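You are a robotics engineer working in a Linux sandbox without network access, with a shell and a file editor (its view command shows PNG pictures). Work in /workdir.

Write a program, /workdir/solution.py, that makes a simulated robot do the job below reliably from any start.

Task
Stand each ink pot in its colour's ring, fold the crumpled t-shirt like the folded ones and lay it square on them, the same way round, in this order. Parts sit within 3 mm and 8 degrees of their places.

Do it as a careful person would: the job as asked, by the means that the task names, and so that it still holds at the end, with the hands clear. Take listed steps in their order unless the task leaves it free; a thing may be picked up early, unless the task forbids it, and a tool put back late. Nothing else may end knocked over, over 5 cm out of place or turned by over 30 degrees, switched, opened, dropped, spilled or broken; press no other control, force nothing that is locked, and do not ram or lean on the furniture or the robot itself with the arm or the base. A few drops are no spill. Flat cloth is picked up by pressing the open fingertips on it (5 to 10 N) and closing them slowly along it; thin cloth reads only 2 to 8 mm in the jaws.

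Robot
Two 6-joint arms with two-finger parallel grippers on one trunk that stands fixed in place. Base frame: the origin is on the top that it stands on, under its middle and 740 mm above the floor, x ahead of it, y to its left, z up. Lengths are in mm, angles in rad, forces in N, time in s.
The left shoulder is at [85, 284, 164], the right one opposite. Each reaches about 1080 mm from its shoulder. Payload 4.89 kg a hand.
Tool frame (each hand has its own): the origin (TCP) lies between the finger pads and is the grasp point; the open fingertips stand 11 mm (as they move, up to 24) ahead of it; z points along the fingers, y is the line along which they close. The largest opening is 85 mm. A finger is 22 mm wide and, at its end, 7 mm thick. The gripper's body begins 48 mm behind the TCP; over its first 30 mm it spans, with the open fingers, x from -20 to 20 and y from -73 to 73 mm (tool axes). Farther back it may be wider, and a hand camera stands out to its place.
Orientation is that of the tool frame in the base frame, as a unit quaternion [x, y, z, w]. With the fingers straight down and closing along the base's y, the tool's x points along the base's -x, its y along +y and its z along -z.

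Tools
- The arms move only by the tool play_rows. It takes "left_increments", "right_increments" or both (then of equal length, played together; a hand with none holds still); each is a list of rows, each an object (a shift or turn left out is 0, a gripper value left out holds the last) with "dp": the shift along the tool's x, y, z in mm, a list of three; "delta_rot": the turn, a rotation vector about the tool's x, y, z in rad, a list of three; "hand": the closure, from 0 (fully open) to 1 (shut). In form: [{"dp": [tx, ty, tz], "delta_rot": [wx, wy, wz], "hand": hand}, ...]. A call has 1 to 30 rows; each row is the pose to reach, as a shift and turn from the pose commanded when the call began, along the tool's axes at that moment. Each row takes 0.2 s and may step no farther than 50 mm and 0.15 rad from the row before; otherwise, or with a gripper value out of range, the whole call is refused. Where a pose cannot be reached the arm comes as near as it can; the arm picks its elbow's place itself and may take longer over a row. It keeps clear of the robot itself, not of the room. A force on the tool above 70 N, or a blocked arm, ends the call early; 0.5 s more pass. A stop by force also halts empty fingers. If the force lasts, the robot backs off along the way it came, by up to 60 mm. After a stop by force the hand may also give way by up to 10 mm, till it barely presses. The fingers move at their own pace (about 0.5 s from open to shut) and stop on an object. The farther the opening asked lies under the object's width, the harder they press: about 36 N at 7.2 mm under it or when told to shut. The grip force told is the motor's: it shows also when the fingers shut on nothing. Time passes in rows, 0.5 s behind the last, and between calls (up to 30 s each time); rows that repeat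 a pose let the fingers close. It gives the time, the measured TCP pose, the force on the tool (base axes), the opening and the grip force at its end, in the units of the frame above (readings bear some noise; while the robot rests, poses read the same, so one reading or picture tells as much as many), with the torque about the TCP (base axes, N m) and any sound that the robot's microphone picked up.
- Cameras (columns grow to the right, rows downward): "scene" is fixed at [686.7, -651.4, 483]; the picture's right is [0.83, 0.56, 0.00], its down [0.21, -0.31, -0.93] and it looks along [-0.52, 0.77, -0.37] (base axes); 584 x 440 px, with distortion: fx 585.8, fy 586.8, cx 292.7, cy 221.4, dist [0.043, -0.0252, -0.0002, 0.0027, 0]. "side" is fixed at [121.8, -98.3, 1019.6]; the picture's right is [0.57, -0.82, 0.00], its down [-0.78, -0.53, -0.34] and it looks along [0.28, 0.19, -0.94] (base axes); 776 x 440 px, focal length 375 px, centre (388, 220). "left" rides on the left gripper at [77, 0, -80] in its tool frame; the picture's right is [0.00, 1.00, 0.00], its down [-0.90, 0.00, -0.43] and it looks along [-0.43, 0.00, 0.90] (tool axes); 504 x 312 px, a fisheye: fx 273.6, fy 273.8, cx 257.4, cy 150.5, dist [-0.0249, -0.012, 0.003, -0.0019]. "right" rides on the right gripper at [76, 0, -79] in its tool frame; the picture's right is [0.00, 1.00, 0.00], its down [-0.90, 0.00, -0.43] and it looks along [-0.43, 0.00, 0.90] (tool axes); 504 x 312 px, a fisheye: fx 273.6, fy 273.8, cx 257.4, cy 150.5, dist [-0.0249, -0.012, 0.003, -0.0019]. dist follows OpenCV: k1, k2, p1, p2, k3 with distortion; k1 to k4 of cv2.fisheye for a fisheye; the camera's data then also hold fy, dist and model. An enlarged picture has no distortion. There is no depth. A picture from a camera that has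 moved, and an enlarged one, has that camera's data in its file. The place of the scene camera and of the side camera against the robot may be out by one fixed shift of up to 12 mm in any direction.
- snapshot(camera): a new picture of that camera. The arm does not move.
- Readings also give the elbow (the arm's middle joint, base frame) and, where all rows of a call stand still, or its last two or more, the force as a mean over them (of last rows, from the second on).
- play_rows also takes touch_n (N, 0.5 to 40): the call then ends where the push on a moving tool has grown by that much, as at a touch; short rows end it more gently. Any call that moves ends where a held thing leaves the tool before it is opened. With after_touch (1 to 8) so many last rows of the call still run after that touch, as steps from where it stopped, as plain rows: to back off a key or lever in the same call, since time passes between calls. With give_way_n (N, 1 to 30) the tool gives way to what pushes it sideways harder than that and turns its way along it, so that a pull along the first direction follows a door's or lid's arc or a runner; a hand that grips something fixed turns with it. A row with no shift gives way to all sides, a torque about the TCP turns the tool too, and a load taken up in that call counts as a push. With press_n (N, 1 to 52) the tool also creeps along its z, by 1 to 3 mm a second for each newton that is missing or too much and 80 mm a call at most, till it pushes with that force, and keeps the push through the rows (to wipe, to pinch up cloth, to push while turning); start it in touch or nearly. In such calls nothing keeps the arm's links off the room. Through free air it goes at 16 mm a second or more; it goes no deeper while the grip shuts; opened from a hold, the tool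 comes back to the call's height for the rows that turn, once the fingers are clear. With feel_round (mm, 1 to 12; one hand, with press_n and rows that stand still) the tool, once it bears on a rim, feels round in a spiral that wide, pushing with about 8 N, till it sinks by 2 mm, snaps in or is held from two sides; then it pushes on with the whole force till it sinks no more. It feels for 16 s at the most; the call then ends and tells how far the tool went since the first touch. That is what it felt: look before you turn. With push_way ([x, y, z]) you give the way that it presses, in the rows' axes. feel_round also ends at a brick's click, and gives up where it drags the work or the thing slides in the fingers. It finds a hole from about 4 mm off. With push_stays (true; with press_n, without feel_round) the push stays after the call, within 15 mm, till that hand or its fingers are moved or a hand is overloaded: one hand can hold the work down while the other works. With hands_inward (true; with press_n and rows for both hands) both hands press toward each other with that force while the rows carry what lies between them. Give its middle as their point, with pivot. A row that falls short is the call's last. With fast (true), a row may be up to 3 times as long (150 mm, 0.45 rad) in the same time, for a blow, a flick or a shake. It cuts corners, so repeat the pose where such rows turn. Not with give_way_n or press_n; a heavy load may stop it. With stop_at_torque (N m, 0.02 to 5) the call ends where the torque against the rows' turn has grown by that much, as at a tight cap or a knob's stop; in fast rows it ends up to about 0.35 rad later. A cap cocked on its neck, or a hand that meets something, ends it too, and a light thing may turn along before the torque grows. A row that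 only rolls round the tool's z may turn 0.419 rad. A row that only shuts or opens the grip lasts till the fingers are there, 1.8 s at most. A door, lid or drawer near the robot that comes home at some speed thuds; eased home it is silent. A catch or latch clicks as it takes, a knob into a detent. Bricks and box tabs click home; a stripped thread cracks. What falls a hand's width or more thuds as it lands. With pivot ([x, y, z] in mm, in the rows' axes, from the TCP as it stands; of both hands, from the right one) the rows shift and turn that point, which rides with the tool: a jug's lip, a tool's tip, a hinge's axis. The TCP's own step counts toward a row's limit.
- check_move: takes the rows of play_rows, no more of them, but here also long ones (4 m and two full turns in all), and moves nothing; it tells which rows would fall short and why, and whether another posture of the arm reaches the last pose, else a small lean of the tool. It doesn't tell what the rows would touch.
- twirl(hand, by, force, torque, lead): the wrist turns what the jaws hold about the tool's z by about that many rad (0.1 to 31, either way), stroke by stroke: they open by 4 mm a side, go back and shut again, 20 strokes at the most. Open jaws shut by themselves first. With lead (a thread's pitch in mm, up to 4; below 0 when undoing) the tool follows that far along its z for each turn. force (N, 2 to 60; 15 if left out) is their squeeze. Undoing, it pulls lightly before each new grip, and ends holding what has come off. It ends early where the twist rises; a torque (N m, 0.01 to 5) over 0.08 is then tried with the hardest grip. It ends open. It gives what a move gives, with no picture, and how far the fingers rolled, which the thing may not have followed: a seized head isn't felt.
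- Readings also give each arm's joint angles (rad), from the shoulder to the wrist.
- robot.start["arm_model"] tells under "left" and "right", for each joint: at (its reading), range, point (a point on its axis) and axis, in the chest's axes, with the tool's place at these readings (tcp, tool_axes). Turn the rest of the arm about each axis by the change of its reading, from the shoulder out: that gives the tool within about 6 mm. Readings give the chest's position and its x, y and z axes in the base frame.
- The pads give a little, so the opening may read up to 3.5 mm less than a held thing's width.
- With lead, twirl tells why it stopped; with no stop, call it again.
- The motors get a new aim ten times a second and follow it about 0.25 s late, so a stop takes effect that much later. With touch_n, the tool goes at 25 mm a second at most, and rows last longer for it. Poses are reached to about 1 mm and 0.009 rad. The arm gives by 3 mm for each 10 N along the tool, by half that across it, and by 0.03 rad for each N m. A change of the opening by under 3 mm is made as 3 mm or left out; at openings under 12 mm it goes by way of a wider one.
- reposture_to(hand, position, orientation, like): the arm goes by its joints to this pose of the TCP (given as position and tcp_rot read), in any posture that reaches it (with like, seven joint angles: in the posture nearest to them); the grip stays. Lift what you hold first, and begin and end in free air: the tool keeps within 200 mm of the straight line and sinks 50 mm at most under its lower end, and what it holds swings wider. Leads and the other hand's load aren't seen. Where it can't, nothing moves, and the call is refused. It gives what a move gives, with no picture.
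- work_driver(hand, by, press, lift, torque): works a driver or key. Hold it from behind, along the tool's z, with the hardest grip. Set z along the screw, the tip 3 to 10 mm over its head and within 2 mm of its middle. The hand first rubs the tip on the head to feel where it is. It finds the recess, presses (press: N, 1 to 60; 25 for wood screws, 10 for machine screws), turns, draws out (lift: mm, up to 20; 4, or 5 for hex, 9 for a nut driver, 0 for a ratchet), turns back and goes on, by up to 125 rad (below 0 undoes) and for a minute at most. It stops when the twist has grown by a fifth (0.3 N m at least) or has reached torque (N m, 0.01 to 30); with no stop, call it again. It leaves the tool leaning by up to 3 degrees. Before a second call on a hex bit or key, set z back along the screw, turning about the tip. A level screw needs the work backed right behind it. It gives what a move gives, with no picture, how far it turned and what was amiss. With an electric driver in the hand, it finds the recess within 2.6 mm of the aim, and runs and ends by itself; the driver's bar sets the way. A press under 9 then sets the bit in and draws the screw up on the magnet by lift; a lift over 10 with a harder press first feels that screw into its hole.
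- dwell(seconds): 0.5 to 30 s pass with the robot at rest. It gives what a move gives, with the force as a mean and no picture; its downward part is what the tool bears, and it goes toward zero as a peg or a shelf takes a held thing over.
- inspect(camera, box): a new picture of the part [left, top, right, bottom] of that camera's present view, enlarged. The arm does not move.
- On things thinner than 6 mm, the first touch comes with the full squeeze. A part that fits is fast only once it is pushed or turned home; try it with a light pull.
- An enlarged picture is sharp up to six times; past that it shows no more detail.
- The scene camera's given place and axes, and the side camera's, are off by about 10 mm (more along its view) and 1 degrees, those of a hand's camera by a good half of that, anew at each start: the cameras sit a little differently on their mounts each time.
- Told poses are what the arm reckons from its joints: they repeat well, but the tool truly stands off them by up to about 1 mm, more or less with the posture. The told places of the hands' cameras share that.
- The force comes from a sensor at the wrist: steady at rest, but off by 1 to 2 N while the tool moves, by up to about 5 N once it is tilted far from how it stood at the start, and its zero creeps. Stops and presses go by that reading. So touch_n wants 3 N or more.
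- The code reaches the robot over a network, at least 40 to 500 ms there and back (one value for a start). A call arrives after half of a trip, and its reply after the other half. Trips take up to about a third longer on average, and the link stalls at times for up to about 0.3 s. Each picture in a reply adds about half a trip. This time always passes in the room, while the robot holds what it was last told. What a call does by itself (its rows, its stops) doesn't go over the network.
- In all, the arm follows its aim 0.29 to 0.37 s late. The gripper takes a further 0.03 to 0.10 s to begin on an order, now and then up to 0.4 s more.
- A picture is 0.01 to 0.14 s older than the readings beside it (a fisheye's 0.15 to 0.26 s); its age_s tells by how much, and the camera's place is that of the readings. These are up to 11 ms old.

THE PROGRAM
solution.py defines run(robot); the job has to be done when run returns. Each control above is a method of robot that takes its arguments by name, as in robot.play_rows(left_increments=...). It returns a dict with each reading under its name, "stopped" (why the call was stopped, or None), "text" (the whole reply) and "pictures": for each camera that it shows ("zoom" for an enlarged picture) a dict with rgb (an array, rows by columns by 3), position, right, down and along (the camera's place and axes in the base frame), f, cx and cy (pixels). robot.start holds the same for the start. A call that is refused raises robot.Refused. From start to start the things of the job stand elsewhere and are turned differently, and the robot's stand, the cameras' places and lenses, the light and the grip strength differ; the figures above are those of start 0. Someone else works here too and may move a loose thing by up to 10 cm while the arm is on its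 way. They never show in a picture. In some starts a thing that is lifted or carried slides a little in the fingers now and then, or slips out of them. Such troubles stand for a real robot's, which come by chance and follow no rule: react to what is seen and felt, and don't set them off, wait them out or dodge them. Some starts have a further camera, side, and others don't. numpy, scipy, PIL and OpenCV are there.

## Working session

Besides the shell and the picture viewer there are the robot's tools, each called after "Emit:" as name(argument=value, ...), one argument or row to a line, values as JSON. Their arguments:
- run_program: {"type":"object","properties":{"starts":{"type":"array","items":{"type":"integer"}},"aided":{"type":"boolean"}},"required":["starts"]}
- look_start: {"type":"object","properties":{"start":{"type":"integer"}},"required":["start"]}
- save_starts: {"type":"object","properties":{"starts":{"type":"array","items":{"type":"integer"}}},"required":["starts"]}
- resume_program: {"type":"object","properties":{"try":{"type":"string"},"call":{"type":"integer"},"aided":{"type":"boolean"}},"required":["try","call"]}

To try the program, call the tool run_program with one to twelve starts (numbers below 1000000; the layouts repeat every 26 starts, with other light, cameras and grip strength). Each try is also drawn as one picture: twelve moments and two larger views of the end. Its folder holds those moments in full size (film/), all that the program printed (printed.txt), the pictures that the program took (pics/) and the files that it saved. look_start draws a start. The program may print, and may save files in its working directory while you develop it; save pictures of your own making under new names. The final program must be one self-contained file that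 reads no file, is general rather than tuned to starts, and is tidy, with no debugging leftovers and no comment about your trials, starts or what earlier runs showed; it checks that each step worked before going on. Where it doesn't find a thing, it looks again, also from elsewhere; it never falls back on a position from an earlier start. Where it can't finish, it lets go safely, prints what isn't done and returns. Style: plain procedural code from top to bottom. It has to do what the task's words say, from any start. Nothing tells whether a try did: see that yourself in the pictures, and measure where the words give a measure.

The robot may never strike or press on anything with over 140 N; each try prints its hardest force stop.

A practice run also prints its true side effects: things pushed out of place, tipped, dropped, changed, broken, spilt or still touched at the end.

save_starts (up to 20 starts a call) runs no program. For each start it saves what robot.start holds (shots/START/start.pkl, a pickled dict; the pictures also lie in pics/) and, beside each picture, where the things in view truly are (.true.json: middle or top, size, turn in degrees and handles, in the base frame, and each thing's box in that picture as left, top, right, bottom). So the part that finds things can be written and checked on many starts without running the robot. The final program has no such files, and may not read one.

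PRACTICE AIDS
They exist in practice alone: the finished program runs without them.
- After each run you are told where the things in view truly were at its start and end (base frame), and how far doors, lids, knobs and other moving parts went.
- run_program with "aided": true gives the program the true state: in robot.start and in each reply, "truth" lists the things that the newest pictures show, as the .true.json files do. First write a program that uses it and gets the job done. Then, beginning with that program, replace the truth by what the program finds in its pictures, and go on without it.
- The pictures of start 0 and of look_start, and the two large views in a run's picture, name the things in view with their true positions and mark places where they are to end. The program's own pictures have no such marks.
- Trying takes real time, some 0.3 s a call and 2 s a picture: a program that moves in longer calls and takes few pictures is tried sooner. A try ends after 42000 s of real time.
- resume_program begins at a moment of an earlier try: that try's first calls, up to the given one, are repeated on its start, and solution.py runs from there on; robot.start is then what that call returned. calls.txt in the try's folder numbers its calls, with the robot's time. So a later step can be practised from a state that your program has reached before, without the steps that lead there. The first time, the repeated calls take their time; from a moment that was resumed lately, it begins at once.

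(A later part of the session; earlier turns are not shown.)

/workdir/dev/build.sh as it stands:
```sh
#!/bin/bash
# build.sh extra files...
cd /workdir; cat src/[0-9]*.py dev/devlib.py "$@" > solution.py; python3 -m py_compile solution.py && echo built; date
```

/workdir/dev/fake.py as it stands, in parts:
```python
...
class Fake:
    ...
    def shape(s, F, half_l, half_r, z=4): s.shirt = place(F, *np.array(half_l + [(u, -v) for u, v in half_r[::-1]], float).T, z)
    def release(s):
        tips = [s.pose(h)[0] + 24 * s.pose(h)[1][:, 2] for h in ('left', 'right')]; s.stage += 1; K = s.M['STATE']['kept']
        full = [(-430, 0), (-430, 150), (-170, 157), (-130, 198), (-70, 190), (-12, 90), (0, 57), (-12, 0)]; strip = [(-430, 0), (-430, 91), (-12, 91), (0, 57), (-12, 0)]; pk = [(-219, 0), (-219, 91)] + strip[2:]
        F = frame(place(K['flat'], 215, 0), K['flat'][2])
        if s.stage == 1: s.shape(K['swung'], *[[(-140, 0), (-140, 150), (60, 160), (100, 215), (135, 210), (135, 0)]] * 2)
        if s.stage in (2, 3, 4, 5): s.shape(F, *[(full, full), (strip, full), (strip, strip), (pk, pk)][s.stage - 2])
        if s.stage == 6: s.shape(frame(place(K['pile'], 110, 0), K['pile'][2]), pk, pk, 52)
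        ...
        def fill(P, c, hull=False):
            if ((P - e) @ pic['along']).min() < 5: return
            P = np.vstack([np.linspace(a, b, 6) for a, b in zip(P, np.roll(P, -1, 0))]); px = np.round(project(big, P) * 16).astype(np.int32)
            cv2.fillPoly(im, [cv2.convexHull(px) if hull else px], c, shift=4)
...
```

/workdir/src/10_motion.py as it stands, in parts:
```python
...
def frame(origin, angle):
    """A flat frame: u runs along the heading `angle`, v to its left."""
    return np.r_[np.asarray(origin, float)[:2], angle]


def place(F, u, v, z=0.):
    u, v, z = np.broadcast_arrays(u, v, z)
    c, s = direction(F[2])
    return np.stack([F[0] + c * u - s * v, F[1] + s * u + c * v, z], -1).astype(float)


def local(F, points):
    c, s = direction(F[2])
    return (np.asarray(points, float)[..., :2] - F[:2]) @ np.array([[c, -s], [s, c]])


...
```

```bash
cd /workdir; cat src/50_pots.py
```

```text
# ---------------------------------------------------------------- the rack and the ink pots

RINGS, PITCH, RING, RACK_TOP = 5, 54., 24., 19.
POT_TOP, CAP, POT_RADIUS, SEAT = 49., 15.3, 16., 5.       # SEAT: how much higher a pot stands in its ring
POT_OPENING, GRIP_HEIGHT, CARRY_HEIGHT, LOOK_HEIGHT = 48., 42., 112., 125.
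STANDING, LYING, ON_RACK = range(3)  # how a pot may be found, the likeliest first
PALE, VIVID = 0.3, 0.55              # strengths of colour: wood passes for a pale orange, but not for a vivid one


def ring_places(rack):
    return place(rack, PITCH * (np.arange(RINGS) - (RINGS - 1) / 2), 0)[:, :2]


def find_rings(picture, rack, reach):
    """Ring number -> middle, for the rings that show well near where they are thought to be."""
    fits = [fit_round(picture, ring, [(RING, RACK_TOP)], reach) for ring in ring_places(rack)]
    return {k: middle for k, (middle, share) in enumerate(fits) if share > 0.6}


def rack_through(rings, rack):
    """The rack's frame that best fits these rings; one ring only shifts it."""
    found, expected = np.array(list(rings.values())), ring_places(rack)[list(rings)]
    turn = 0. if len(rings) < 2 else wrap(heading(np.polyfit(list(rings), found, 1)[0]) - rack[2])
    return frame(found.mean(0) + spin(UP, turn)[:2, :2] @ (rack[:2] - expected.mean(0)), rack[2] + turn)


def calibrate(hand, sights, anchors):
    """Find how the hand's camera sits on its mount from pictures of the rings. sights: (picture, ring number -> middle);
    anchors: where the other hand found the rings. Returns the rings."""
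    seen = [(picture, list(rings), project(picture, [at(middle, RACK_TOP) for middle in rings.values()])) for picture, rings in sights]
    known = sorted({k for _, numbers, _ in seen for k in numbers})

    def spots(mount):
        return [dict(zip(numbers, on_plane(mounted(picture, mount), pixels, RACK_TOP)[:, :2])) for picture, numbers, pixels in seen]

    def middles(views):
        return {k: np.mean([view[k] for view in views if k in view], 0) for k in known}

    def misses(mount):
        views = spots(mount)
        mean = middles(views)
        return np.concatenate([view[k] - mean[k] for view in views for k in view] + [0.2 * (mean[k] - anchors[k]) for k in mean if k in anchors]
                              + [0.4 * mount / MOUNT_PLAY])

    fit = optimize.least_squares(misses, STATE['mount'][hand], loss='soft_l1', f_scale=0.7)
    log('mount', hand, fit.x[:3], fit.x[3:] * 10, 'rms x10', 10 * np.std(fit.fun[:-6]), [len(numbers) for _, numbers, _ in seen])  # DEV
    STATE['mount'][hand] = fit.x
    return middles(spots(fit.x))


def study_rack(hand, rack, anchors):
    """Look at the rings from three sides, which places them and shows how the camera sits. Returns the rings and the pictures."""
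    tag('rack' + hand[0])  # DEV
    sights = []
    for turn, ranges in ((0, (400, 500, 600)), (70, (220, 320, 450, 580)), (-70, (220, 320, 450, 580)), (35, (300, 450)), (-35, (300, 450))):
        views = [viewpoint(hand, rack, outward(hand, rack) + turn, away, 12) for away in ranges]
        views = [view for cost, view in views if cost < 90]
        if len(sights) == 3 or not views:
            continue
        travel_alone(hand, views[0], opening=OPENING)
        picture = take(hand)
        rings = find_rings(picture, rack, 18)
        if len(rings) > 2:
            sights.append((picture, rings))
            rack = rack if anchors else rack_through(rings, rack)
    if len(sights) < (1 if anchors else 2):
        return {}, []
    return calibrate(hand, sights, anchors), [mounted(picture, STATE['mount'][hand]) for picture, _ in sights]


def hues(picture, rgb):
    """The colours in part of a picture, as steps away from grey. Also tells what is darker than the top."""
    all_tints, all_lights = tints(picture['rgb'])
    bare = bare_mask(all_tints, picture['clear'] > 0)
    bare = bare if bare.any() else ~bare
    tint, light = tints(rgb, 0.7)
    return tint - np.median(all_tints[bare], 0) - [0.2, 0.1], light < np.median(all_lights[bare]) - 0.25


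def ring_colour(pictures, ring):
    """The ring's hue as a unit vector, or zeros for black. Glare pales a colour, but leaves it bright."""
    offsets = np.arange(-30., 31)
    band = abs(np.hypot(offsets[:, None], offsets) - (RING - 3)) < 1
    views = [(picture, *plan_view(picture, frame(ring, 0), offsets, offsets, RACK_TOP)) for picture in pictures]
    samples = np.vstack([np.c_[hues(picture, rgb)[0][band & seen], rgb[band & seen].max(1)] for picture, rgb, seen in views] + [np.zeros(3)])
    colour = samples[:, :2].mean(0)
    return unit(colour) * (np.linalg.norm(colour) > 0.5 or np.median(samples[:, 2]) > 180)


def coloured(picture, colour, middle, offsets, z, vivid):
    """Where the picture, laid onto the level z about `middle`, shows this colour, and where it shows anything."""
    rgb, seen = plan_view(picture, frame(middle, 0), offsets, offsets, z)
    hue, dark = hues(picture, rgb)
    strength = np.linalg.norm(hue, axis=2)
    off = wrap(heading(hue.T).T - heading(colour))                     # shade turns a hue one way only: orange toward red
    return seen & ((-16 < off) & (off < 38) & (strength > vivid) if colour.any() else dark & (strength < 0.16)), seen


def on_rack(points):
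    return outside(points, STATE['rack'], RACK_HALF) < 8


def search_grid(near, reach, fallen):
    """Offsets from a place, the points that they lead to, and at which of those a pot can be."""
    offsets = np.arange(-reach - 20., reach + 20, 2)
    grid = place(frame(near, 0), offsets[:, None], offsets[None])[..., :2]
    return offsets, grid, (on_rack(grid) == fallen) & (on_table(grid) > -10) & (np.linalg.norm(grid, axis=2) > 60)


def fit_pot(picture, guess, fallen):
    """Where the pot near `guess` stands, and how well its outline agrees: above 0 if well enough. A fallen one may lean."""
    middle, agreed = fit_round(picture, guess, [(CAP, POT_TOP + 12 * fallen), (POT_RADIUS, 12 * fallen)], 9)
    return middle, agreed - (0.2 if fallen else 0.58)


def find_pot(picture, colour, near, reach, fallen=False):
    """Where a pot of this colour stands within `reach` of a place, or None: on the table, or `fallen` onto the rack."""
    offsets, grid, possible = search_grid(near, reach, fallen)
    best = 0, None
    for vivid in (VIVID, PALE) if colour.any() and not fallen else (VIVID,):
        like = coloured(picture, colour, near, offsets, POT_TOP + 12 * fallen, vivid)[0]
        labels, _ = ndimage.label(possible & (cv2.filter2D(like.astype(np.float32), -1, disc(6) / disc(6).sum()) > 0.8))
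        for k in 1 + np.argsort(-np.bincount(labels.ravel())[1:])[:5]:
            # The cap is the end of the patch that lies farthest from the camera, or lies just beyond it where glare has bleached it.
            patch = grid[labels == k]
            away = np.linalg.norm(patch - picture['position'][:2], axis=1)
            end = patch[away > away.max() - 10].mean(0)
            for beyond in (0, 24):
                middle, agreed = fit_pot(picture, end + beyond * unit(end - picture['position'][:2]), fallen)
                if agreed - beyond / 480 > best[0] and on_rack(middle) == fallen:
                    best = agreed, middle
                if best[0] > 0.32:
                    return best[1]
        if best[0] > 0.17:
            break
    return best[1]


def find_lying(pictures, colour, heap):
    """The middles of the patches of this colour that are like a pot on its side, the likeliest first.
    A patch counts for more the more pictures show it, and for little beside the heap, whose shadows pass for black."""
    offsets, grid, possible = search_grid(STATE['rack'], 480, False)
    patches = []
    for picture in pictures:
        like, seen = coloured(picture, colour, STATE['rack'], offsets, POT_RADIUS, VIVID)
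        labels, _ = ndimage.label(closed(opened(like & possible, 2), 7))           # the label parts the colour in two
        for k in 1 + np.argsort(-np.bincount(labels.ravel())[1:])[:8]:
            middle, sides, _ = cv2.minAreaRect(grid[labels == k].astype(np.float32))
            likeness = 1 - abs(np.log(np.add(sorted(sides), 2) / [2 * POT_RADIUS, POT_TOP])).sum()
            if likeness > 0.15:
                patches.append((likeness * (0.1 if any(distance(middle, point) < 30 for point in heap) else 1), np.array(middle)))
    spots = []
    for likeness, middle in sorted(patches, key=lambda patch: -patch[0] - sum(like for like, there in patches if distance(there, patch[1]) < 30)):
        if all(distance(middle, spot) > 30 for spot in spots):
            spots.append(middle)
    log('lying', spots, [(100 * like, there) for like, there in patches])  # DEV
    return spots[:3]


def fit_lying(picture, guess):
    """The frame of the pot that lies near `guess`, with u toward its cap, or None. The cap is the narrower end."""
    steps = colour_steps(picture, guess, POT_RADIUS, 65.)
    marks = np.array([(u, side * POT_RADIUS, side * 90) for side in (1, -1) for u in np.arange(-21, 22, 2)]
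                     + [(side * POT_TOP / 2, v, 90 - side * 90) for side in (1, -1) for v in np.arange(-12, 13, 3)])
    places = place(frame(guess, 0), *np.meshgrid(*[np.arange(-24, 25)] * 2))[..., :2].reshape(-1, 2)
    best = -1, None
    for angle in range(0, 180, 4):
        outline = place(frame((0, 0), angle), marks[:, 0], marks[:, 1])[:, :2]
        scores = np.minimum(steps(places[:, None] + outline, direction(angle + marks[:, 2]), 2.), 3.).mean(1)
        if scores.max() > best[0]:
            best = scores.max(), frame(places[scores.argmax()], angle)
    F = best[1]
    edge, clear = nearest_edges(steps, place(F, marks[:, 0], marks[:, 1])[:, :2], direction(F[2] + marks[:, 2]))
    widths = edge[:22] + edge[22:44]
    log('  lies', F, 'score x10', 10 * best[0], 'agree', 100 * np.mean((abs(edge) < 2) & (clear > 0.3)), 'widths x10', np.round(10 * widths))  # DEV
    if np.mean((abs(edge) < 2) & (clear > 0.3)) < 0.65:
        return None
    return frame(F, F[2] + 180 * (np.median(widths[:6]) < np.median(widths[-6:])))


def stands_in_ring(picture, colour, ring):
    """Whether a cap of this colour shows over the ring, in a picture taken from the side. The paler it is, the surer its outline must be."""
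    offsets = np.arange(-24., 25)
    shows = []
    for vivid in (VIVID, PALE):
        like, seen = coloured(picture, colour, ring, offsets, POT_TOP + SEAT, vivid)
        cap = seen & (np.hypot(offsets[:, None], offsets) < CAP - 3)
        shows.append(cap.sum() > 100 and like[cap].mean() > 0.55)
        log('  in ring?', 100 * like[cap].sum() / max(cap.sum(), 1))  # DEV
    return shows[0] or fit_round(picture, ring, [(CAP, POT_TOP + SEAT)], 3)[1] > (0.62 if shows[1] else 0.75)


def over_ring(ring, R):
    """The pose from which the camera sees the ring past the pot in the hand."""
    return at(ring - 85 * max(R[2, 0], 0) * unit(R[:2, 0]), LOOK_HEIGHT + 10), R


def finger_cost(spot, yaw, pitch, opening, neighbours):
    """How cramped the open fingers are between the neighbours."""
    fingers = [frame(spot[:2] + side * (opening / 2 + 7) * direction(yaw + 90), yaw) for side in (1, -1)]
    gap = min((outside(neighbours[:, :2], F, [11 + abs(pitch) / 3, 7]) - neighbours[:, 2]).min() for F in fingers)
    return max(18 - gap, 0) ** 2 / 3


def plan_pot(pot, ring, neighbours, hands):
    """The cost, the hand, and its rotations at the pot and at the ring, that leave most room to the fingers and the arm.
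    There is no rotation at the ring for a pot that is first stood on a free spot: one that is hard to get at, or may lean."""
    options = []
    yaws = np.arange(0, 360, 10)
    at_ring = STATE['rack'][2] + np.array([0, 20, -20, 40, -40, 180, 160, 200, 140, 220])
    for hand in hands:
        for pitch in (0, 18, -18, -32, -45, -56):
            costs = []
            for spot, turns in ((pot, yaws), (ring, at_ring)):
                R = np.array([down(yaw, pitch) for yaw in turns])
                stops = [[at(spot, z)] * len(R) for z in (GRIP_HEIGHT, LOOK_HEIGHT)] + [[over_ring(ring, r)[0] for r in R]] * (spot is ring)
                room = np.min([room_alone(hand, np.array(p), R) for p in stops], axis=0)
                costs.append(crowding(room) + abs(wrap(turns - outward(hand, spot))) ** 2 / 1500 + abs(pitch) + 12 * (hand != hands[0]))
            costs[0] += [finger_cost(pot, yaw, pitch, POT_OPENING, neighbours) for yaw in yaws]
            total = costs[0][:, None] + costs[1] + abs(wrap(yaws[:, None] - at_ring)) / 20 + abs(wrap(2 * (at_ring - at_ring[0]))) / 10
            i, j = np.unravel_index(total.argmin(), total.shape)
            options.append((costs[0].min() + 200, hand, down(yaws[costs[0].argmin()], pitch), None))
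            if not on_rack(pot):
                options.append((total.min(), hand, down(yaws[i], pitch), down(at_ring[j], pitch)))
    log('pot plan', [(o[0], o[1][0], np.degrees(np.arcsin(o[2][2, 0])), o[3] is not None) for o in sorted(options, key=lambda o: o[0])[:3]])  # DEV
    return min(options, key=lambda option: option[0])


def plan_lying(F, neighbours, hands):
    """The cost, the hand, its pose at a lying pot, the pot's width there, and the pitch at which to put the pot down.
    A quarter turn in pitch stands it up; where there is no room for that, it is first laid on a free spot."""
    grips = [(0, -45, 90), (0, -58, 90), (180, 45, -90), (180, 32, -90)] + [(turn, pitch, 0) for turn in (0, 90, 180, 270) for pitch in (0, -32, -50)]
    options = []
    for hand in hands:
        for turn, pitch, righting in grips:
            p, R = tip_pose(place(F, -10. * bool(righting), 0, 3.), down(F[2] + turn, pitch))
            size = POT_TOP if turn % 180 else 2 * POT_RADIUS
            room = room_alone(hand, [p, at(p, LOOK_HEIGHT)], [R, R]).min()
            cost = crowding(room) + finger_cost(p, F[2] + turn, pitch, size + 16, neighbours) + (0 if righting else 90 + abs(pitch))
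            options.append((cost, hand, (p, R), size, pitch + righting))
    return min(options, key=lambda option: option[0])


def neighbours_of(k, pots, heap):
    """What the fingers must keep off near pot k, as x, y and radius."""
    others = [at(pot, POT_RADIUS) for n, pot in pots.items() if n != k and pot is not None]
    if on_rack(pots[k]):
        rack = [at(ring, POT_RADIUS) for ring in ring_places(STATE['rack']) if distance(ring, pots[k]) > RING]
    else:
        rack = place(STATE['rack'], *np.meshgrid(np.arange(-130, 131, 20), (-22, 22)), 4.).reshape(-1, 3)
    return np.vstack([rack, np.c_[heap, np.full(len(heap), 4.)]] + others)


def search_pots(hands, colours, wanted, tried, heap):
    """Look about the rack for these pots, from place after place. Returns the likeliest sighting of each: ring number -> (posture, place).
    A sighting counts for less each time that it has been tried in vain."""
    tag('search')  # DEV
    sightings, pictures = {k: [] for k in wanted}, []

    def note(k, posture, spot, rank=0):
        if spot is not None:
            failures = sum((n, how) == (k, posture) and distance(there, spot) < 30 for n, how, there in tried)
            sightings[k].append((posture + 1.2 * rank + 3 * failures, posture, spot))

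    for u, v in ((0, 0), (0, 170), (0, -170), (-170, 100), (170, 100), (-170, -100), (170, -100)):
        if not wanted:
            break
        target = place(STATE['rack'], u, v)
        cost, view, hand = min(((*viewpoint(hand, target, outward(hand, target), 400, 12), hand) for hand in hands), key=lambda o: o[0])
        if cost < 90:
            travel_alone(hand, view, opening=OPENING)
            pictures.append(take(hand))
            for k in wanted:
                note(k, STANDING, find_pot(pictures[-1], colours[k], target, 350))
            wanted = [k for k in wanted if all(doubt for doubt, _, _ in sightings[k])]
    for k in wanted:
        for rank, spot in enumerate(find_lying(pictures, colours[k], heap)):
            note(k, LYING, spot, rank)
        for picture in pictures[:3]:
            note(k, ON_RACK, find_pot(picture, colours[k], STATE['rack'], 170, True))
    return {k: min(found, key=lambda sighting: sighting[0])[1:] for k, found in sightings.items() if found}


def pick_pot(k, hands, colours, pots, heap):
    """Close in on pot k, looking again on the way, and grip it. Returns the hand and its rotation for the ring, or None."""
    tag('pot')  # DEV
    cost, hand, R, R_ring = plan_pot(pots[k], ring_places(STATE['rack'])[k], neighbours_of(k, pots, heap), hands)
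    if cost > 500:
        raise GiveUp('an ink pot is out of reach')
    fallen = bool(on_rack(pots[k]))
    grip = GRIP_HEIGHT + 10 * fallen
    opening = POT_OPENING + 14 * fallen
    travel_alone(hand, (at(pots[k], LOOK_HEIGHT + 20 * fallen), R), CARRY_HEIGHT, opening)
    for height in (grip + 40 + 10 * fallen, grip):
        picture, expected = take(hand), pots[k]
        picture['clear'] = finger_mask(picture, width(hand))           # this close, the pot is in front of the rest of the robot
        middle, agreed = fit_pot(picture, expected, fallen) if height == grip else (None, 0)
        pots[k] = middle if agreed > 0.15 else find_pot(picture, colours[k], expected, 130, fallen)
        log('pot', k, pots[k], 'truth', dev_pot(pots[k]))  # DEV
        if pots[k] is None or distance(pots[k], expected) > 15:
            move({hand: [(at(pose(hand)[0], LOOK_HEIGHT), R)]})
            return None
        over, there = (at(pots[k], pose(hand)[0][2]), R), (at(pots[k], height), R)
        why = move({hand: [over, there, there]}, 30) if height > grip else move({hand: [over, there]}, 14, touch_n=6)
        if why:
            break
    if not why:
        jaws([hand], 0)
    if why or abs(width(hand) - 2 * POT_RADIUS) > 3.5 + 5 * fallen:
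        leave_pot(hand)
        pots[k] = None
        return None
    return hand, R_ring


def holds_pot(hand):
    return width(hand) > POT_RADIUS


def carry(hand, goal):
    travel({hand: goal, other_hand(hand): rest_pose(other_hand(hand))}, CARRY_HEIGHT, slowness=2)


def leave_pot(hand):
    """Open the fingers, if they are shut, and lift them clear."""
    p, R = pose(hand)
    shut = STATE['reading'][hand + '_finger_force'] > 5
    move({hand: [(p, R), (at(p, max(p[2], LOOK_HEIGHT)), R)]}, openings={hand: max(POT_OPENING, width(hand) + 16 * shut)})


def load(hand):
    """The force (N) and the torque (N mm) on the tool."""
    return np.array([STATE['reading'][hand + '_force'], 1000 * np.array(STATE['reading'][hand + '_torque'])])


def lower_into(hand, aim, R):
    """Lower the held pot till it bears. Where that is on the rim, step away from the side that bears it. Returns whether it went in."""
    seated, free, lift = GRIP_HEIGHT + SEAT, load(hand), 0
    for _ in range(8):
        move({hand: [(at(aim, pose(hand)[0][2] + lift), R), (at(aim, seated - 8), R)]}, 14, touch_n=6)
        p = pose(hand)[0]
        if not holds_pot(hand) or not 8 < p[2] - seated < 26:
            return holds_pot(hand) and p[2] - seated <= 8
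        play({hand: [(p - 4 * UP, R)] * 3})
        force, torque = load(hand) - free
        log('   bears', force, torque, 'at', (np.cross(UP, torque) - GRIP_HEIGHT * force)[:2] / max(force[2], 1))  # DEV
        lift = 7 * (force[2] > 3)                                      # a pot that no longer bears has slid past the rim
        aim = aim - 1.3 * unit((np.cross(UP, torque) - GRIP_HEIGHT * force)[:2]) if lift else pose(hand)[0][:2]
    return False


def seat_pot(hand, k, colour, R):
    """Carry the held pot to ring k and lower it in. Returns whether it went in; the fingers stay shut."""
    tag('ring')  # DEV
    for _ in range(3):
        ring = ring_places(STATE['rack'])[k]
        carry(hand, over_ring(ring, R))
        if not holds_pot(hand):
            return False
        picture = take(hand)
        ring, agreed = fit_round(picture, ring, [(RING, RACK_TOP)], 6)
        log('ring', k, ring, 'expected', ring_places(STATE['rack'])[k], 'colour off x10', 10 * np.linalg.norm(ring_colour([picture], ring) - colour))  # DEV
        if agreed > 0.5 and np.linalg.norm(ring_colour([picture], ring) - colour) < 0.7:
            STATE['rack'] = rack_through({k: ring}, STATE['rack'])
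            ring = ring + dev_offset(k)  # DEV
            return holds_pot(hand) and lower_into(hand, ring, R)
        refind_rack(hand)
    return False


def refind_rack(hand):
    """The rack is not where it was: find it from higher up."""
    tag('rack')  # DEV
    old = STATE['rack']
    carry(hand, viewpoint(hand, old, outward(hand, old), 420, 15)[1])
    picture = take(hand)
    bare, seen, _ = overview([picture])
    rack, _ = find_rack(ndimage.binary_fill_holes(closed(seen & ~bare & (on_table(MAP) > 12), 3)), bare)
    for guess in [old] if rack is None else [frame(rack, old[2] + wrap(2 * (rack[2] - old[2])) / 2), old]:
        rings = find_rings(picture, guess, 16)
        if rings:
            STATE['rack'] = rack_through(rings, guess)
            return


def put_pot_down(hand, neighbours, pitch):
    """Put the held pot on a free spot beside the rack, with the fingers at this pitch. Returns the spot."""
    p, R = pose(hand)
    spots = place(STATE['rack'], *np.meshgrid(np.arange(-200, 201, 25), (-180, -150, -120, -90, 90, 120, 150, 180)), 30.).reshape(-1, 3)
    gaps = (np.linalg.norm(spots[:, None, :2] - neighbours[:, :2], axis=2) - neighbours[:, 2]).min(1)
    options = []
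    for turn in range(-90, 91, 30):
        turned = np.tile(down(heading(R[:, 1]) - 90 + turn, pitch), (len(spots), 1, 1))
        room = np.min([room_alone(hand, spots, turned), room_alone(hand, spots + 82 * UP, turned), gaps - 35, on_table(spots) - 60], axis=0)
        cost = crowding(room) + np.linalg.norm(spots - p, axis=1) / 10 + abs(turn) / 10
        options.append((cost.min(), spots[cost.argmin()], turned[0]))
    _, spot, R = min(options, key=lambda option: option[0])
    carry(hand, (at(spot, CARRY_HEIGHT), R))
    if holds_pot(hand):
        move({hand: [(at(spot, 16), R)]}, 14, touch_n=5)
    return spot[:2]


def right_pot(near, hands, neighbours):
    """Look straight down at a pot that lies on its side, take it, and put it down on a free spot, upright if the grip allows."""
    tag('lying')  # DEV
    cost, view, hand = min(((*viewpoint(hand, near, outward(hand, near) + turn, 240), hand) for hand in hands for turn in (0, 60, -60)), key=lambda o: o[0])
    if cost > 90:
        return
    travel_alone(hand, view, opening=OPENING)
    F = fit_lying(take(hand, box_about(hand, project(take(hand), at(near, POT_RADIUS)), 75)), near)
    if F is None:
        return
    cost, hand, (p, R), size, pitch = plan_lying(F, neighbours, hands)
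    log('lying plan', F, cost, hand, heading(R[:, 1]) - 90 - F[2], np.degrees(np.arcsin(R[2, 0])), size, pitch)  # DEV
    if cost > 400:
        raise GiveUp('an ink pot has fallen over out of reach')
    travel_alone(hand, (at(p, CARRY_HEIGHT), R), CARRY_HEIGHT, size + 16)
    if move({hand: [(p, R)]}, 14, touch_n=6) is None:
        jaws([hand], 0)
        if abs(width(hand) - size) < 3.5:
            put_pot_down(hand, neighbours, pitch)
    leave_pot(hand)


def check_pots(hands, colours):
    """The numbers of the rings in which the right pot is seen to stand."""
    tag('check')  # DEV
    standing = set()
    for side in (1, -1):
        target = place(STATE['rack'], 0, side * 200)
        cost, view, hand = min(((*viewpoint(hand, target, STATE['rack'][2] + turn, 360, 9), hand) for hand in hands for turn in (0, 180)), key=lambda o: o[0])
        if cost < 90 and len(standing) < RINGS:
            travel_alone(hand, view, opening=OPENING)
            picture = take(hand)
            standing |= {k for k, ring in enumerate(ring_places(STATE['rack'])) if stands_in_ring(picture, colours[k], ring)}
    return standing


def move_pots(hands, colours, pots, heap):
    """Bring these pots (ring number -> place, or None) to their rings."""
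    tried, postures = [], dict.fromkeys(pots, STANDING)
    for _ in range(3 * len(pots) + 5):
        for k, sighting in search_pots(hands, colours, [k for k in pots if pots[k] is None], tried, heap).items():
            postures[k], pots[k] = sighting
        pots = {k: pot for k, pot in pots.items() if pot is not None}
        if not pots:
            return
        # Fallen pots come first, then those with most room about them.
        k = max(pots, key=lambda k: 400 * (postures[k] != STANDING) - 200 * (sum(n == k for n, _, _ in tried) // 2)
                + min([distance(pots[k], pots[n]) for n in pots if n != k] + [200]))
        tried.append((k, postures[k], pots[k]))
        log('TRY', k, postures[k], pots[k])  # DEV
        standing = [pots.get(n, ring) for n, ring in enumerate(ring_places(STATE['rack'])) if n != k]
        STATE['blocks'] = [(STATE['rack'], RACK_HALF, RACK_TOP)] + [(frame(pot, 0), 12., POT_TOP + SEAT) for pot in standing]
        if postures[k] == LYING:
            right_pot(pots[k], hands, neighbours_of(k, pots, heap))
            pots[k] = None
            continue
        grip = pick_pot(k, hands, colours, pots, heap)
        if grip is None:
            continue
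        hand, R = grip
        if R is not None and seat_pot(hand, k, colours[k], R):
            del pots[k]
        else:
            spot = put_pot_down(hand, neighbours_of(k, pots, heap), np.degrees(np.arcsin(pose(hand)[1][2, 0]))) if holds_pot(hand) else None
            postures[k], pots[k] = STANDING, spot if holds_pot(hand) else None
        leave_pot(hand)


def stand_pots(pictures, rack, heap):
    """Stand each pot in the ring of its colour."""
    hands, anchors, close = [], {}, []
    for hand in sorted(HANDS, key=lambda hand: distance(rack, FOOT[hand])):
        rings, views = study_rack(hand, rack, anchors)
        if rings and not anchors:
            anchors, rack = rings, rack_through(rings, rack)
        hands, close = hands + [hand] * (len(views) > 1), close + views
    if not anchors:
        raise GiveUp('the rings of the rack were not found')
    STATE.update(rack=rack, calibrated=hands)
    colours = [ring_colour(close, ring) for ring in ring_places(rack)]
    pots = dict.fromkeys(range(RINGS))
    for picture in close + [mounted(picture, STATE['mount'][picture['hand']]) for picture in pictures]:
        pots.update({k: find_pot(picture, colours[k], rack, 400) for k in pots if pots[k] is None})
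    log('colours x10', [10 * c for c in colours], 'pots', pots)  # DEV
    if dev_skip('pots'): return  # DEV
    dev_topple(hands, colours, pots, heap)  # DEV
    for _ in range(2):
        move_pots(hands, colours, pots, heap)
        pots = dict.fromkeys(set(range(RINGS)) - check_pots(hands, colours))
        if not pots:
            return
    raise GiveUp(f'{len(pots)} of the ink pots could not be stood in their rings')
```

```bash
cd /workdir; cat dev/fake.py; cat dev/fl.sh; cat dev/ends2.py; cat dev/x44.py
```

```text
"""Kinematic stand-in for the robot with drawn pictures: checks row limits and reports low clearances."""
import pickle, json, sys, os, numpy as np, cv2, time
from scipy.spatial.transform import Rotation
COL = dict(black=(45, 45, 45), teal=(25, 150, 160), green=(70, 160, 50), orange=(235, 130, 50), red=(200, 30, 25))
class Refused(Exception): pass
class Fake:
    Refused = Refused
    def __init__(s, n, M):
        s.M = M; s.start = pickle.load(open(f'/workdir/shots/{n%26}/start.pkl', 'rb')); T = {}; globals().update({k: M[k] for k in 'place frame local direction heading project rays at'.split()})
        for c in s.start['pictures']:
            for t in json.load(open(f'/workdir/shots/{n%26}/pics/000_{c}.true.json'))['things']: T[t['name']] = t
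        s.start['truth'] = list(T.values()); s.r = {k: v for k, v in s.start.items() if k != 'pictures'}; s.T = M['table_frame'](n); s.r['stopped'] = None; s.r['text'] = ''
        s.pots = {c: at(T[c + ' ink pot']['centre'] if c + ' ink pot' in T else place(s.T, 250 + 50 * k, -60), 0) for k, c in enumerate(COL)}; s.held = {}; s.stage = 0; s.cloth = set()
        t = T.get('crumpled cream t-shirt'); oc = t and np.array(t['own_corners'])
        s.shirt = place(frame(t['centre'], heading(oc[3] - oc[2])) if t else frame(place(s.T, 307, 216), s.T[2] - 65), *np.load('/workdir/dev/heap.npy').T, 8)
    def pose(s, h): return np.array(s.r[h + '_position']), Rotation.from_quat(s.r[h + '_tcp_rot']).as_matrix()
    def shape(s, F, half_l, half_r, z=4): s.shirt = place(F, *np.array(half_l + [(u, -v) for u, v in half_r[::-1]], float).T, z)
    def release(s):
        tips = [s.pose(h)[0] + 24 * s.pose(h)[1][:, 2] for h in ('left', 'right')]; s.stage += 1; K = s.M['STATE']['kept']
        full = [(-430, 0), (-430, 150), (-170, 157), (-130, 198), (-70, 190), (-12, 90), (0, 57), (-12, 0)]; strip = [(-430, 0), (-430, 91), (-12, 91), (0, 57), (-12, 0)]; pk = [(-219, 0), (-219, 91)] + strip[2:]
        F = frame(place(K['flat'], 215, 0), K['flat'][2])
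        if s.stage == 1: s.shape(K['swung'], *[[(-140, 0), (-140, 150), (60, 160), (100, 215), (135, 210), (135, 0)]] * 2)
        if s.stage in (2, 3, 4, 5): s.shape(F, *[(full, full), (strip, full), (strip, strip), (pk, pk)][s.stage - 2])
        if s.stage == 6: s.shape(frame(place(K['pile'], 110, 0), K['pile'][2]), pk, pk, 52)
    def play_rows(s, left_increments=None, right_increments=None, **o):
        M = s.M; r = s.r = dict(s.r); lim = 3 if o.get('fast') else 1; P = {}; r['stopped'] = None; had = len(s.cloth)
        for h, rows in (('left', left_increments), ('right', right_increments)):
            if not rows: continue
            p0, R0 = s.pose(h); P[h] = [(p0, R0)]
            assert len(rows) <= 30
            for w in rows:
                p, R = p0 + R0 @ w['dp'], R0 @ Rotation.from_rotvec(w['delta_rot']).as_matrix()
                assert np.linalg.norm(p - P[h][-1][0]) <= 50*lim and M['angle_between'](R, P[h][-1][1]) <= .15*lim, 'step'
                if h in s.held and p[2] < 47 and o.get('touch_n'): p[2] = 47; r['stopped'] = 'touch'
                P[h].append((p, R))
                if h in s.held: s.pots[s.held[h]] = p - [0, 0, 42]
                if 'hand' in w:
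                    r[h+'_width'] = 85*(1-w['hand']); near = [c for c, q in s.pots.items() if np.linalg.norm(q + [0, 0, 42] - p) < 8]
                    if w['hand'] < 1: s.held.pop(h, 0); s.cloth.discard(h)
                    elif near: s.held[h] = near[0]; r[h+'_width'] = 31.6
                    else: s.cloth.add(h); r[h+'_width'] = 8. if s.stage == 5 else 2.8
            r[h+'_position'] = p.tolist(); r[h+'_tcp_rot'] = Rotation.from_matrix(R).as_quat().tolist()
        if had and not s.cloth: s.release()
        n = max(map(len, P.values())); keep = M['STATE']['walls']; M['true_room'](); room = M['room_along']({h: P[h][1:] for h in P}); M['STATE']['walls'] = keep
        if room < 8: print('   LOW', M['START'], 'call', M['STATE'].get('ncall', 0)+1, round(room), M['STATE'].get('tag'))
        r['time_s'] = round(r['time_s'] + .2*(n-1) + .7, 1)
        return r
    def dwell(s, seconds): return s.r
    def draw(s, pic, w, h):
        told = pic
        if os.environ.get('MOUNT') and s.hand == 'left': pic = s.M['mounted'](dict(pic, tool=s.pose('left'), told=[np.array(pic[k]) for k in ('position', 'right', 'down', 'along')]), np.array(eval(os.environ['MOUNT']), float))
        k = 2; big = dict(pic, f=pic['f'] * k, fy=pic.get('fy', pic['f']) * k, cx=pic['cx'] * k + .5, cy=pic['cy'] * k + .5); e = pic['position']
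        d = rays(big, np.dstack(np.meshgrid(np.arange(w * k), np.arange(h * k)))); q = local(s.T, e + d * (-e[2] / np.minimum(d[..., 2:], -1e-3)))
        im = np.zeros((h * k, w * k, 3), np.uint8); im[:] = (105, 130, 115); im[q[..., 0] > 570] = (170, 125, 85); im[(q[..., 0] < -235) | (q[..., 1] > 825)] = (175, 175, 180)
        def fill(P, c, hull=False):
            if ((P - e) @ pic['along']).min() < 5: return
            P = np.vstack([np.linspace(a, b, 6) for a, b in zip(P, np.roll(P, -1, 0))]); px = np.round(project(big, P) * 16).astype(np.int32)
            cv2.fillPoly(im, [cv2.convexHull(px) if hull else px], c, shift=4)
        circle = lambda p, r, z: place(frame(p, 0), *(r * direction(np.arange(0, 360, 10))).T, z)
        fill(place(s.T, [237, 517, 517, 237], [-207, -207, -143, -143], 19), (235, 210, 165))
        for n, c in enumerate(COL.values()): fill(circle(place(s.T, 269 + 54 * n, -175), 23.7, 19), c); fill(circle(place(s.T, 269 + 54 * n, -175), 17.5, 19), (150, 110, 70))
        fill(place(frame(place(s.T, 362, 615), s.T[2] + 181), [-110, -110, 98, 110, 98, 110, 98], [-91, 91, 91, 57, 0, -57, -91], 40), (215, 208, 195)); fill(circle(place(s.T, 402, 615), 10, 42), (200, 60, 60))
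        fill(s.shirt, (218, 211, 198))
        for c, p in sorted(s.pots.items(), key=lambda t: -np.linalg.norm(t[1] - e)):
            fill(np.vstack([circle(p, 16, 19 if 4 < p[2] < 19 else p[2]), circle(p, 15.3, p[2] + 49)]), tuple(int(.8 * v) for v in COL[c]), True); fill(circle(p, 15.3, p[2] + 49), COL[c])
        return dict(told, rgb=cv2.resize(im, (w, h), interpolation=cv2.INTER_AREA))
    def camera(s, h):
        s.hand = h; p, R = s.pose(h); a = np.radians(25.5)
        return dict(s.start['pictures'][h], position=p + R @ [77, 0, -80], right=R[:, 1], down=R @ [-np.cos(a), 0, -np.sin(a)], along=R @ [-np.sin(a), 0, np.cos(a)])
    def snapshot(s, camera): return {'pictures': {camera: s.draw(s.camera(camera), 504, 312) if camera in ('left', 'right') else s.start['pictures']['scene']}}
    def inspect(s, camera, box):
        if camera == 'scene': return {'pictures': {'zoom': s.start['pictures']['scene']}}
        c = s.camera(camera); assert 0 <= box[0] < box[2] <= 504 and 0 <= box[1] < box[3] <= 312
        a = rays(c, np.array([box[0] + box[2], box[1] + box[3]]) / 2); dn = np.cross(a, c['right']); dn /= np.linalg.norm(dn)
        return {'pictures': {'zoom': s.draw(dict(position=c['position'], along=a, down=dn, right=np.cross(dn, a), cx=252, cy=252, f=252 / np.tan((box[2] - box[0]) / 2 / c['f'])), 504, 504)}}
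if __name__ == '__main__':
    for n in map(int, sys.argv[1:]):
        d = f'/tmp/fake_start{n}'; os.system(f'rm -rf {d}; mkdir -p {d}'); os.chdir(d); t0 = time.time()
        M = {}; exec(compile(open('/workdir/solution.py').read(), 'solution.py', 'exec'), M); f = Fake(n, M)
        M['run'](f); print(n, 'time', f.r['time_s'], 'stage', f.stage, 'cpu', round(time.time() - t0), flush=True)
#!/bin/bash
# fl.sh logfile: the gist
grep -v "^  #\|round\|travel room\|   frame\|pic my\|in ring\|^pot \|^ring\|TRUTH\|KEPT\|^rack\|^patches" $1 | cut -c1-${W:-200}
import os; os.environ['QUIET']='1'
exec(open('/workdir/dev/env.py').read())
ims=[];labs=[]
for s in map(int,sys.argv[2:]):
    run=f'{sys.argv[1]}_start{s}'; T=fresh(s); U=direction(T[2]); STATE['edges']=[(U,U@place(T,570,0)[:2])]+STATE['walls'][1:]
    Z=[int(os.path.basename(f)[:3]) for f in sorted(glob.glob(f'/workdir/runs/{run}/pics/*zoom.json'))]
    P=raw_pics(run,('zoom',),Z[-3]); pile=frame(place(T,362,615),T[2]+181)
    bare=[n for n in Z[-3:-1] if distance(on_plane(P[n],[P[n]['cx'],P[n]['cy']],40),pile)<120]
    F,half=find_pile(cloth_patch([P[bare[-1]]],pile,38)) if bare else (pile,np.array([108.,90]))
    p=P[Z[-1]]; A=cloth_patch([p],pile,56); q=local(F,A['points'])
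    us=np.arange(-150,150,.8); vs=np.arange(-125,125,.8); im,_=plan_view(p,F,us[::-1],vs[::-1],56); im=np.ascontiguousarray(im)
    for g,c in ((0,(0,255,0)),(25,(255,0,255))): cv2.rectangle(im,(int((125-half[1]-g)/.8),int((150-half[0]-g)/.8)),(int((125+half[1]+g)/.8),int((150+half[0]+g)/.8)),c)
    print(s,'pile',2*half,'beyond its edges: far',-q[:,0].min()-half[0],'collar',q[:,0].max()-half[0],'sides',-q[:,1].min()-half[1],q[:,1].max()-half[1])
    ims.append(im); labs.append(str(s))
show(ims,4 if len(ims)<9 else 5,labs,'b')
def truth_pile(tagname):
    r = STATE['robot'].snapshot(camera='left'); STATE['ncall'] = STATE.get('ncall', 0) + 1
    log(tagname, [(local(TT, t['centre']), t['centre'][2], t['yaw'] - TT[2], t.get('tilt')) for t in r.get('truth') or [] if t['name'].startswith('folded')])
    os.makedirs('my', exist_ok=True); cv2.imwrite(f'my/{tagname}.png', r['pictures']['left']['rgb'][:, :, ::-1])
def run(robot):
    global TT
    STATE.update({'robot': robot, 'reading': robot.start, 'walls': [], 'blocks': [], 'edges': [], 'mount': {hand: np.zeros(6) for hand in HANDS}, 'gains': {}})
    TT = T = true_room(); pile = frame(place(T, 362, 615), T[2] + 181); STATE['blocks'] = [(pile, np.array([114., 94]), 42.)]
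    mode = {1: ('press', 0, 0, 6), 27: ('press', 0, 0, 15), 2: ('press', -30, 45, 8), 53: ('push', 0, 0, 0)}[START]
    if mode[0] == 'press':
        _, off, pitch, force = mode
        R = down(T[2] + 64, pitch); p = tip_pose(place(T, 362, 615 + off, 42), R)[0]
        travel_alone('left', (p + 50 * UP, R), opening=0); truth_pile('before')
        move({'left': [(p - 12 * UP, R)]}, 14, touch_n=force); p = pose('left')[0]
        play({'left': [(p, R)] * 3})
        for n in range(1, 5):
            move({'left': [(p - at(25 * n * direction(T[2] + 90), 0), R)]}, 8); truth_pile(f'drag{n}')
        move({'left': [raised(pose('left'), 80)]}); truth_pile('after')
    else:
        R = down(T[2] + 90, 50); p = tip_pose(place(T, 358, 495, 12), R)[0]
        travel_alone('left', (p + 70 * UP, R), opening=80); truth_pile('before')
        move({'left': [(p, R)]}, 14, touch_n=5)
        for n in range(1, 5):
            why = move({'left': [(p + at(20 * n * direction(T[2] + 90), 0), R)]}, 8, touch_n=30); truth_pile(f'push{n}')
            if why: break
        move({'left': [(p, R), (p + 80 * UP, R)]}); truth_pile('after')
```

```bash
cd /workdir; python3 - <<'E'
p='dev/fake.py'; s=open(p).read()
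s=s.replace("s.held = {}; s.stage = 0; s.cloth = set()","s.held = {}; s.stage = 0; s.cloth = set(); s.pile = frame(place(s.T, 362, 615), s.T[2] + 181); s.drag = None")
s=s.replace("""                P[h].append((p, R))
""","""                tag = M['STATE'].get('tag'); tip = p + 24 * R[:, 2]; step = p - P[h][-1][0]; step[2] = 0
                if tag == 'fetch' and o.get('touch_n') and tip[2] < 44: p[2] += 44 - tip[2]; r['stopped'] = 'touch'
                if tag == 'fetch' and tip[2] < 50 and M['outside'](tip, s.pile, [110, 91]) == 0: s.pile[:2] += .9 * step[:2]
                if tag == 'return' and tip[2] < 12 and M['outside'](tip, s.pile, [110, 91]) < 14 and step[:2] @ (s.pile[:2] - p[:2]) > 0:
                    s.pile[:2] += step[:2]
                    if s.stage == 6: s.shirt += step
                if tag == 'heap' and len(s.cloth) == 1 and len(P) == 1 and h in s.cloth: s.shirt += step; s.drag = True
                P[h].append((p, R))
""")
s=s.replace("        if had and not s.cloth: s.release()","        if had and not s.cloth and s.drag: s.drag = None\n        elif had and not s.cloth: s.release()")
s=s.replace("fill(place(frame(place(s.T, 362, 615), s.T[2] + 181), [-110","fill(place(s.pile, [-110").replace("fill(circle(place(s.T, 402, 615), 10, 42)","fill(circle(place(s.pile, -40, 0), 10, 42)")
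s=s.replace("s.shape(frame(place(K['pile'], 110, 0), K['pile'][2]), pk, pk, 52)","s.shape(frame(place(s.pile, 110, 0), s.pile[2]), pk, pk, 52)")
s=s.replace("print(n, 'time', f.r['time_s'],","print(n, 'pile', local(f.T, f.pile).round(), 'time', f.r['time_s'],")
open(p,'w').write(s)
E
export OMP_NUM_THREADS=1; dev/build.sh; time python3 dev/fake.py 2; W=220 dev/fl.sh /tmp/fake_start2/log.txt
```

```text
built
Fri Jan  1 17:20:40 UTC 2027
Stopped: the cloth is not to be seen. Not done: fold the t-shirt and lay it on the pile.
2 pile [362. 628.] time 313.3 stage 6 cpu 94
edges [[134.5, 386.4], [-45.5, 417.6]] walls [[180.0, 235.0], [134.5, 386.4]]
edges [[135.0, 379.0], [-45.0, 415.8]] walls [[180.0, 235.0], [135.0, 379.0]]
edges [[135.0, 379.0], [-45.0, 415.8]] walls [[180.0, 235.0], [135.0, 379.0]]
edges [[45.0, 1516.0], [135.0, 379.0], [-45.0, 415.8]] walls [[180.0, 235.0], [45.0, 1516.0], [135.0, 379.0]]
mount left [0.0, -0.0, 0.1] [0.0, -0.1, -0.0] rms x10 0.1 [5, 5, 5]
mount right [0.1, 0.0, -0.0] [0.0, -0.1, 0.0] rms x10 0.1 [5, 4, 4]
colours x10 [[10.0, -0.8], [5.5, -8.3], [-5.9, -8.1], [-10.0, 0.5], [0.0, 0.0]] pots {0: [513.0, 487.0], 1: [636.0, 421.0], 2: [739.0, 296.0], 3: [631.1, 298.0], 4: [663.0, 354.0]}
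TRY 0 0 [513.0, 487.0]
TRY 2 0 [739.0, 296.0]
TRY 1 0 [636.0, 421.0]
TRY 3 0 [631.1, 298.0]
TRY 4 0 [663.0, 354.0]
look left 35.4 [397.3, 99.2]
pile [1081.4, 780.3, 136.1] [221.4, 184.2] scoops [8.2, 0.0] votes x10 26.6
home [1081.4, 780.3, 136.1] [221.4, 184.2] berth [706.8, 391.4, 136.1]
   piles (t) []
look left 6.0 [415.5, 100.0]
sleeves [[852.8, 588.1, 229.4], [688.3, 437.0, 17.1]] [1282.5, 1062.6]
plan 0.0 {'left': [[688, 437, 24, 0, 0], [607, 326, 32, 0, 0]], 'right': [[428, -729, 154, 0, 0], [428, -729, 154, 0, 0]]}
   moved? 0.0 of 9078.8
look left 9.0 [414.7, 95.9]
look left 9.0 [416.9, 100.0]
sleeves [[772.6, 477.0, 229.4], [606.5, 327.3, 12.5]] [1145.6, 925.8]
BEST [2091.6, [280.0, 20.0, -70.0]] of 143
BEST [556.1, [310.0, 20.0, -60.0]] of 788
plan 108.5 {'left': [[773, 477, 24, 0, 0], [537, 32, 37, 20, -35]], 'right': [[607, 323, 26, -2, 10], [205, -179, 33, -25, -14]]}
   moved? 0.0 of 9238.5
look right 14.0 [924.9, 100.0]
plan 345.1 {'left': [[368, 200, 26, -9, -5], [348, 246, 39, -14, 11]], 'right': [[136, 65, 27, -17, -10], [95, 148, 37, -26, 21]]}
      why left 43 {'wall2': [19, 26, [507.0, -161.0, 443.0]]}
   moved? 0.0 of 6381.0
look right 14.9 [1352.5, 99.1]
frame [352.9, -180.9, -70.0] hem -429.0 tips [[-0.1, 53.3], [0.1, -53.6]] edges [[-143.1, 145.9], [-194.2, 194.5], [-156.4, 156.3], [-153.7, 153.8], [-151.2, 151.5]]
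   flat? hem -429.0 edges [[-151.3, -152.0, -153.3, -153.7, -154.4, -155.3, -156.1], [151.4, 152.1, 153.1, 153.8, 154.4, 155.1, 156.1]] printed 0.0
look left 35.4 [396.8, 100.0]
pile [1081.6, 780.4, 136.0] [221.2, 184.1] scoops [8.3, 0.0] votes x10 26.7
sliding left 21.0 46.8 [[1030.0, 732.5, 67.7, 30.1, 18.1, -44.9, -35.1], [660.5, 347.5, 68.3, 16.7, 10.0, -53.6, -19.5]]
look left 0.0 None
look left 6.0 [86.9, 46.3]
look left 6.0 [86.9, 46.3]
pile [994.4, 562.5, 14.3] [176.8, 87.6] scoops [24.5, 17.7] votes x10 8.5
look left 18.8 [392.3, 91.2]
look left 18.8 [396.2, 100.0]
pile [956.7, 651.8, 135.9] [221.7, 184.0] scoops [9.5, 0.0] votes x10 27.9
FETCHED [956.7, 651.8, 135.9] for [706.5, 392.0, 136.0]
   piles (t) []
sliding left 0.0 44.9 [[912.1, 605.6, 68.3, 13.5, 14.0, -53.6, -19.5], [661.9, 345.7, 68.3, 13.5, 14.0, -53.6, -19.5]]
look left 0.0 [306.4, 51.6]
look left 6.0 [357.9, 77.9]
look left 6.0 [393.8, 92.3]
pile [812.2, 501.4, 136.0] [221.3, 183.7] scoops [8.8, 0.1] votes x10 26.9
FETCHED [812.2, 501.4, 136.0] for [706.5, 392.0, 136.0]
   piles (t) []
sliding left 0.0 44.9 [[767.7, 455.4, 68.3, 13.5, 14.0, -53.6, -19.5], [662.0, 345.9, 68.3, 13.5, 14.0, -53.6, -19.5]]
look left 0.0 [395.9, 100.0]
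pile [716.8, 402.3, 136.1] [220.8, 183.9] scoops [8.3, 0.0] votes x10 26.4
FETCHED [716.8, 402.3, 136.1] for [706.5, 392.0, 136.0]
   piles (t) []
holds [[-409.2, 150.9], [-110.0, 196.4]]
plan 91.0 {'left': [[345, 243, 27, -7, 18], [252, 210, 41, -33, 6]], 'right': [[487, -15, 24, 0, 0], [323, -75, 42, 0, 0]]}
   moved? 2412.0 of 4896.0
look right 14.9 [392.1, 100.0]
frame [352.8, -181.1, -70.3] hem -218.3 tips [[0.1, 53.2], [-0.1, -53.7]] edges [[-91.0, 91.7], [-90.9, 91.3], [-91.8, 90.8], [84.3, 84.3], [84.3, 84.3]]
holds [[-116.6, 90.2]]
plan 809.0 {'right': [[242, -97, 24, 0, 0], [313, -71, 42, 0, 0]], 'left': [[148, 154, 155, -36, 17], [153, 165, 150, -50, -8]]}
      why left 9 {'wall2': [4, 0, [148.0, 154.0, 155.0]]}
      why left 13 {'wall2': [4, 12, [148.0, 154.0, 155.0]]}
look right 14.9 None
look right 21.7 None
look right 65.6 None
sliding left 47.2 19.3 [[619.5, 301.4, 29.4, 18.6, 19.3, -50.3, 26.8], [999.9, 695.7, 29.0, 22.7, 23.5, -46.7, 32.7]]
look left 29.9 [408.1, 100.0]
pile [1090.9, 789.5, 136.1] [223.2, 188.1] scoops [9.3, 0.1] votes x10 11.5
RETURNED [1090.9, 789.5, 136.1] for [1081.6, 780.4, 136.0]
   piles (t) []
GAVE UP the cloth is not to be seen
real	1m34.784s
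user	1m29.066s
sys	0m1.668s
```

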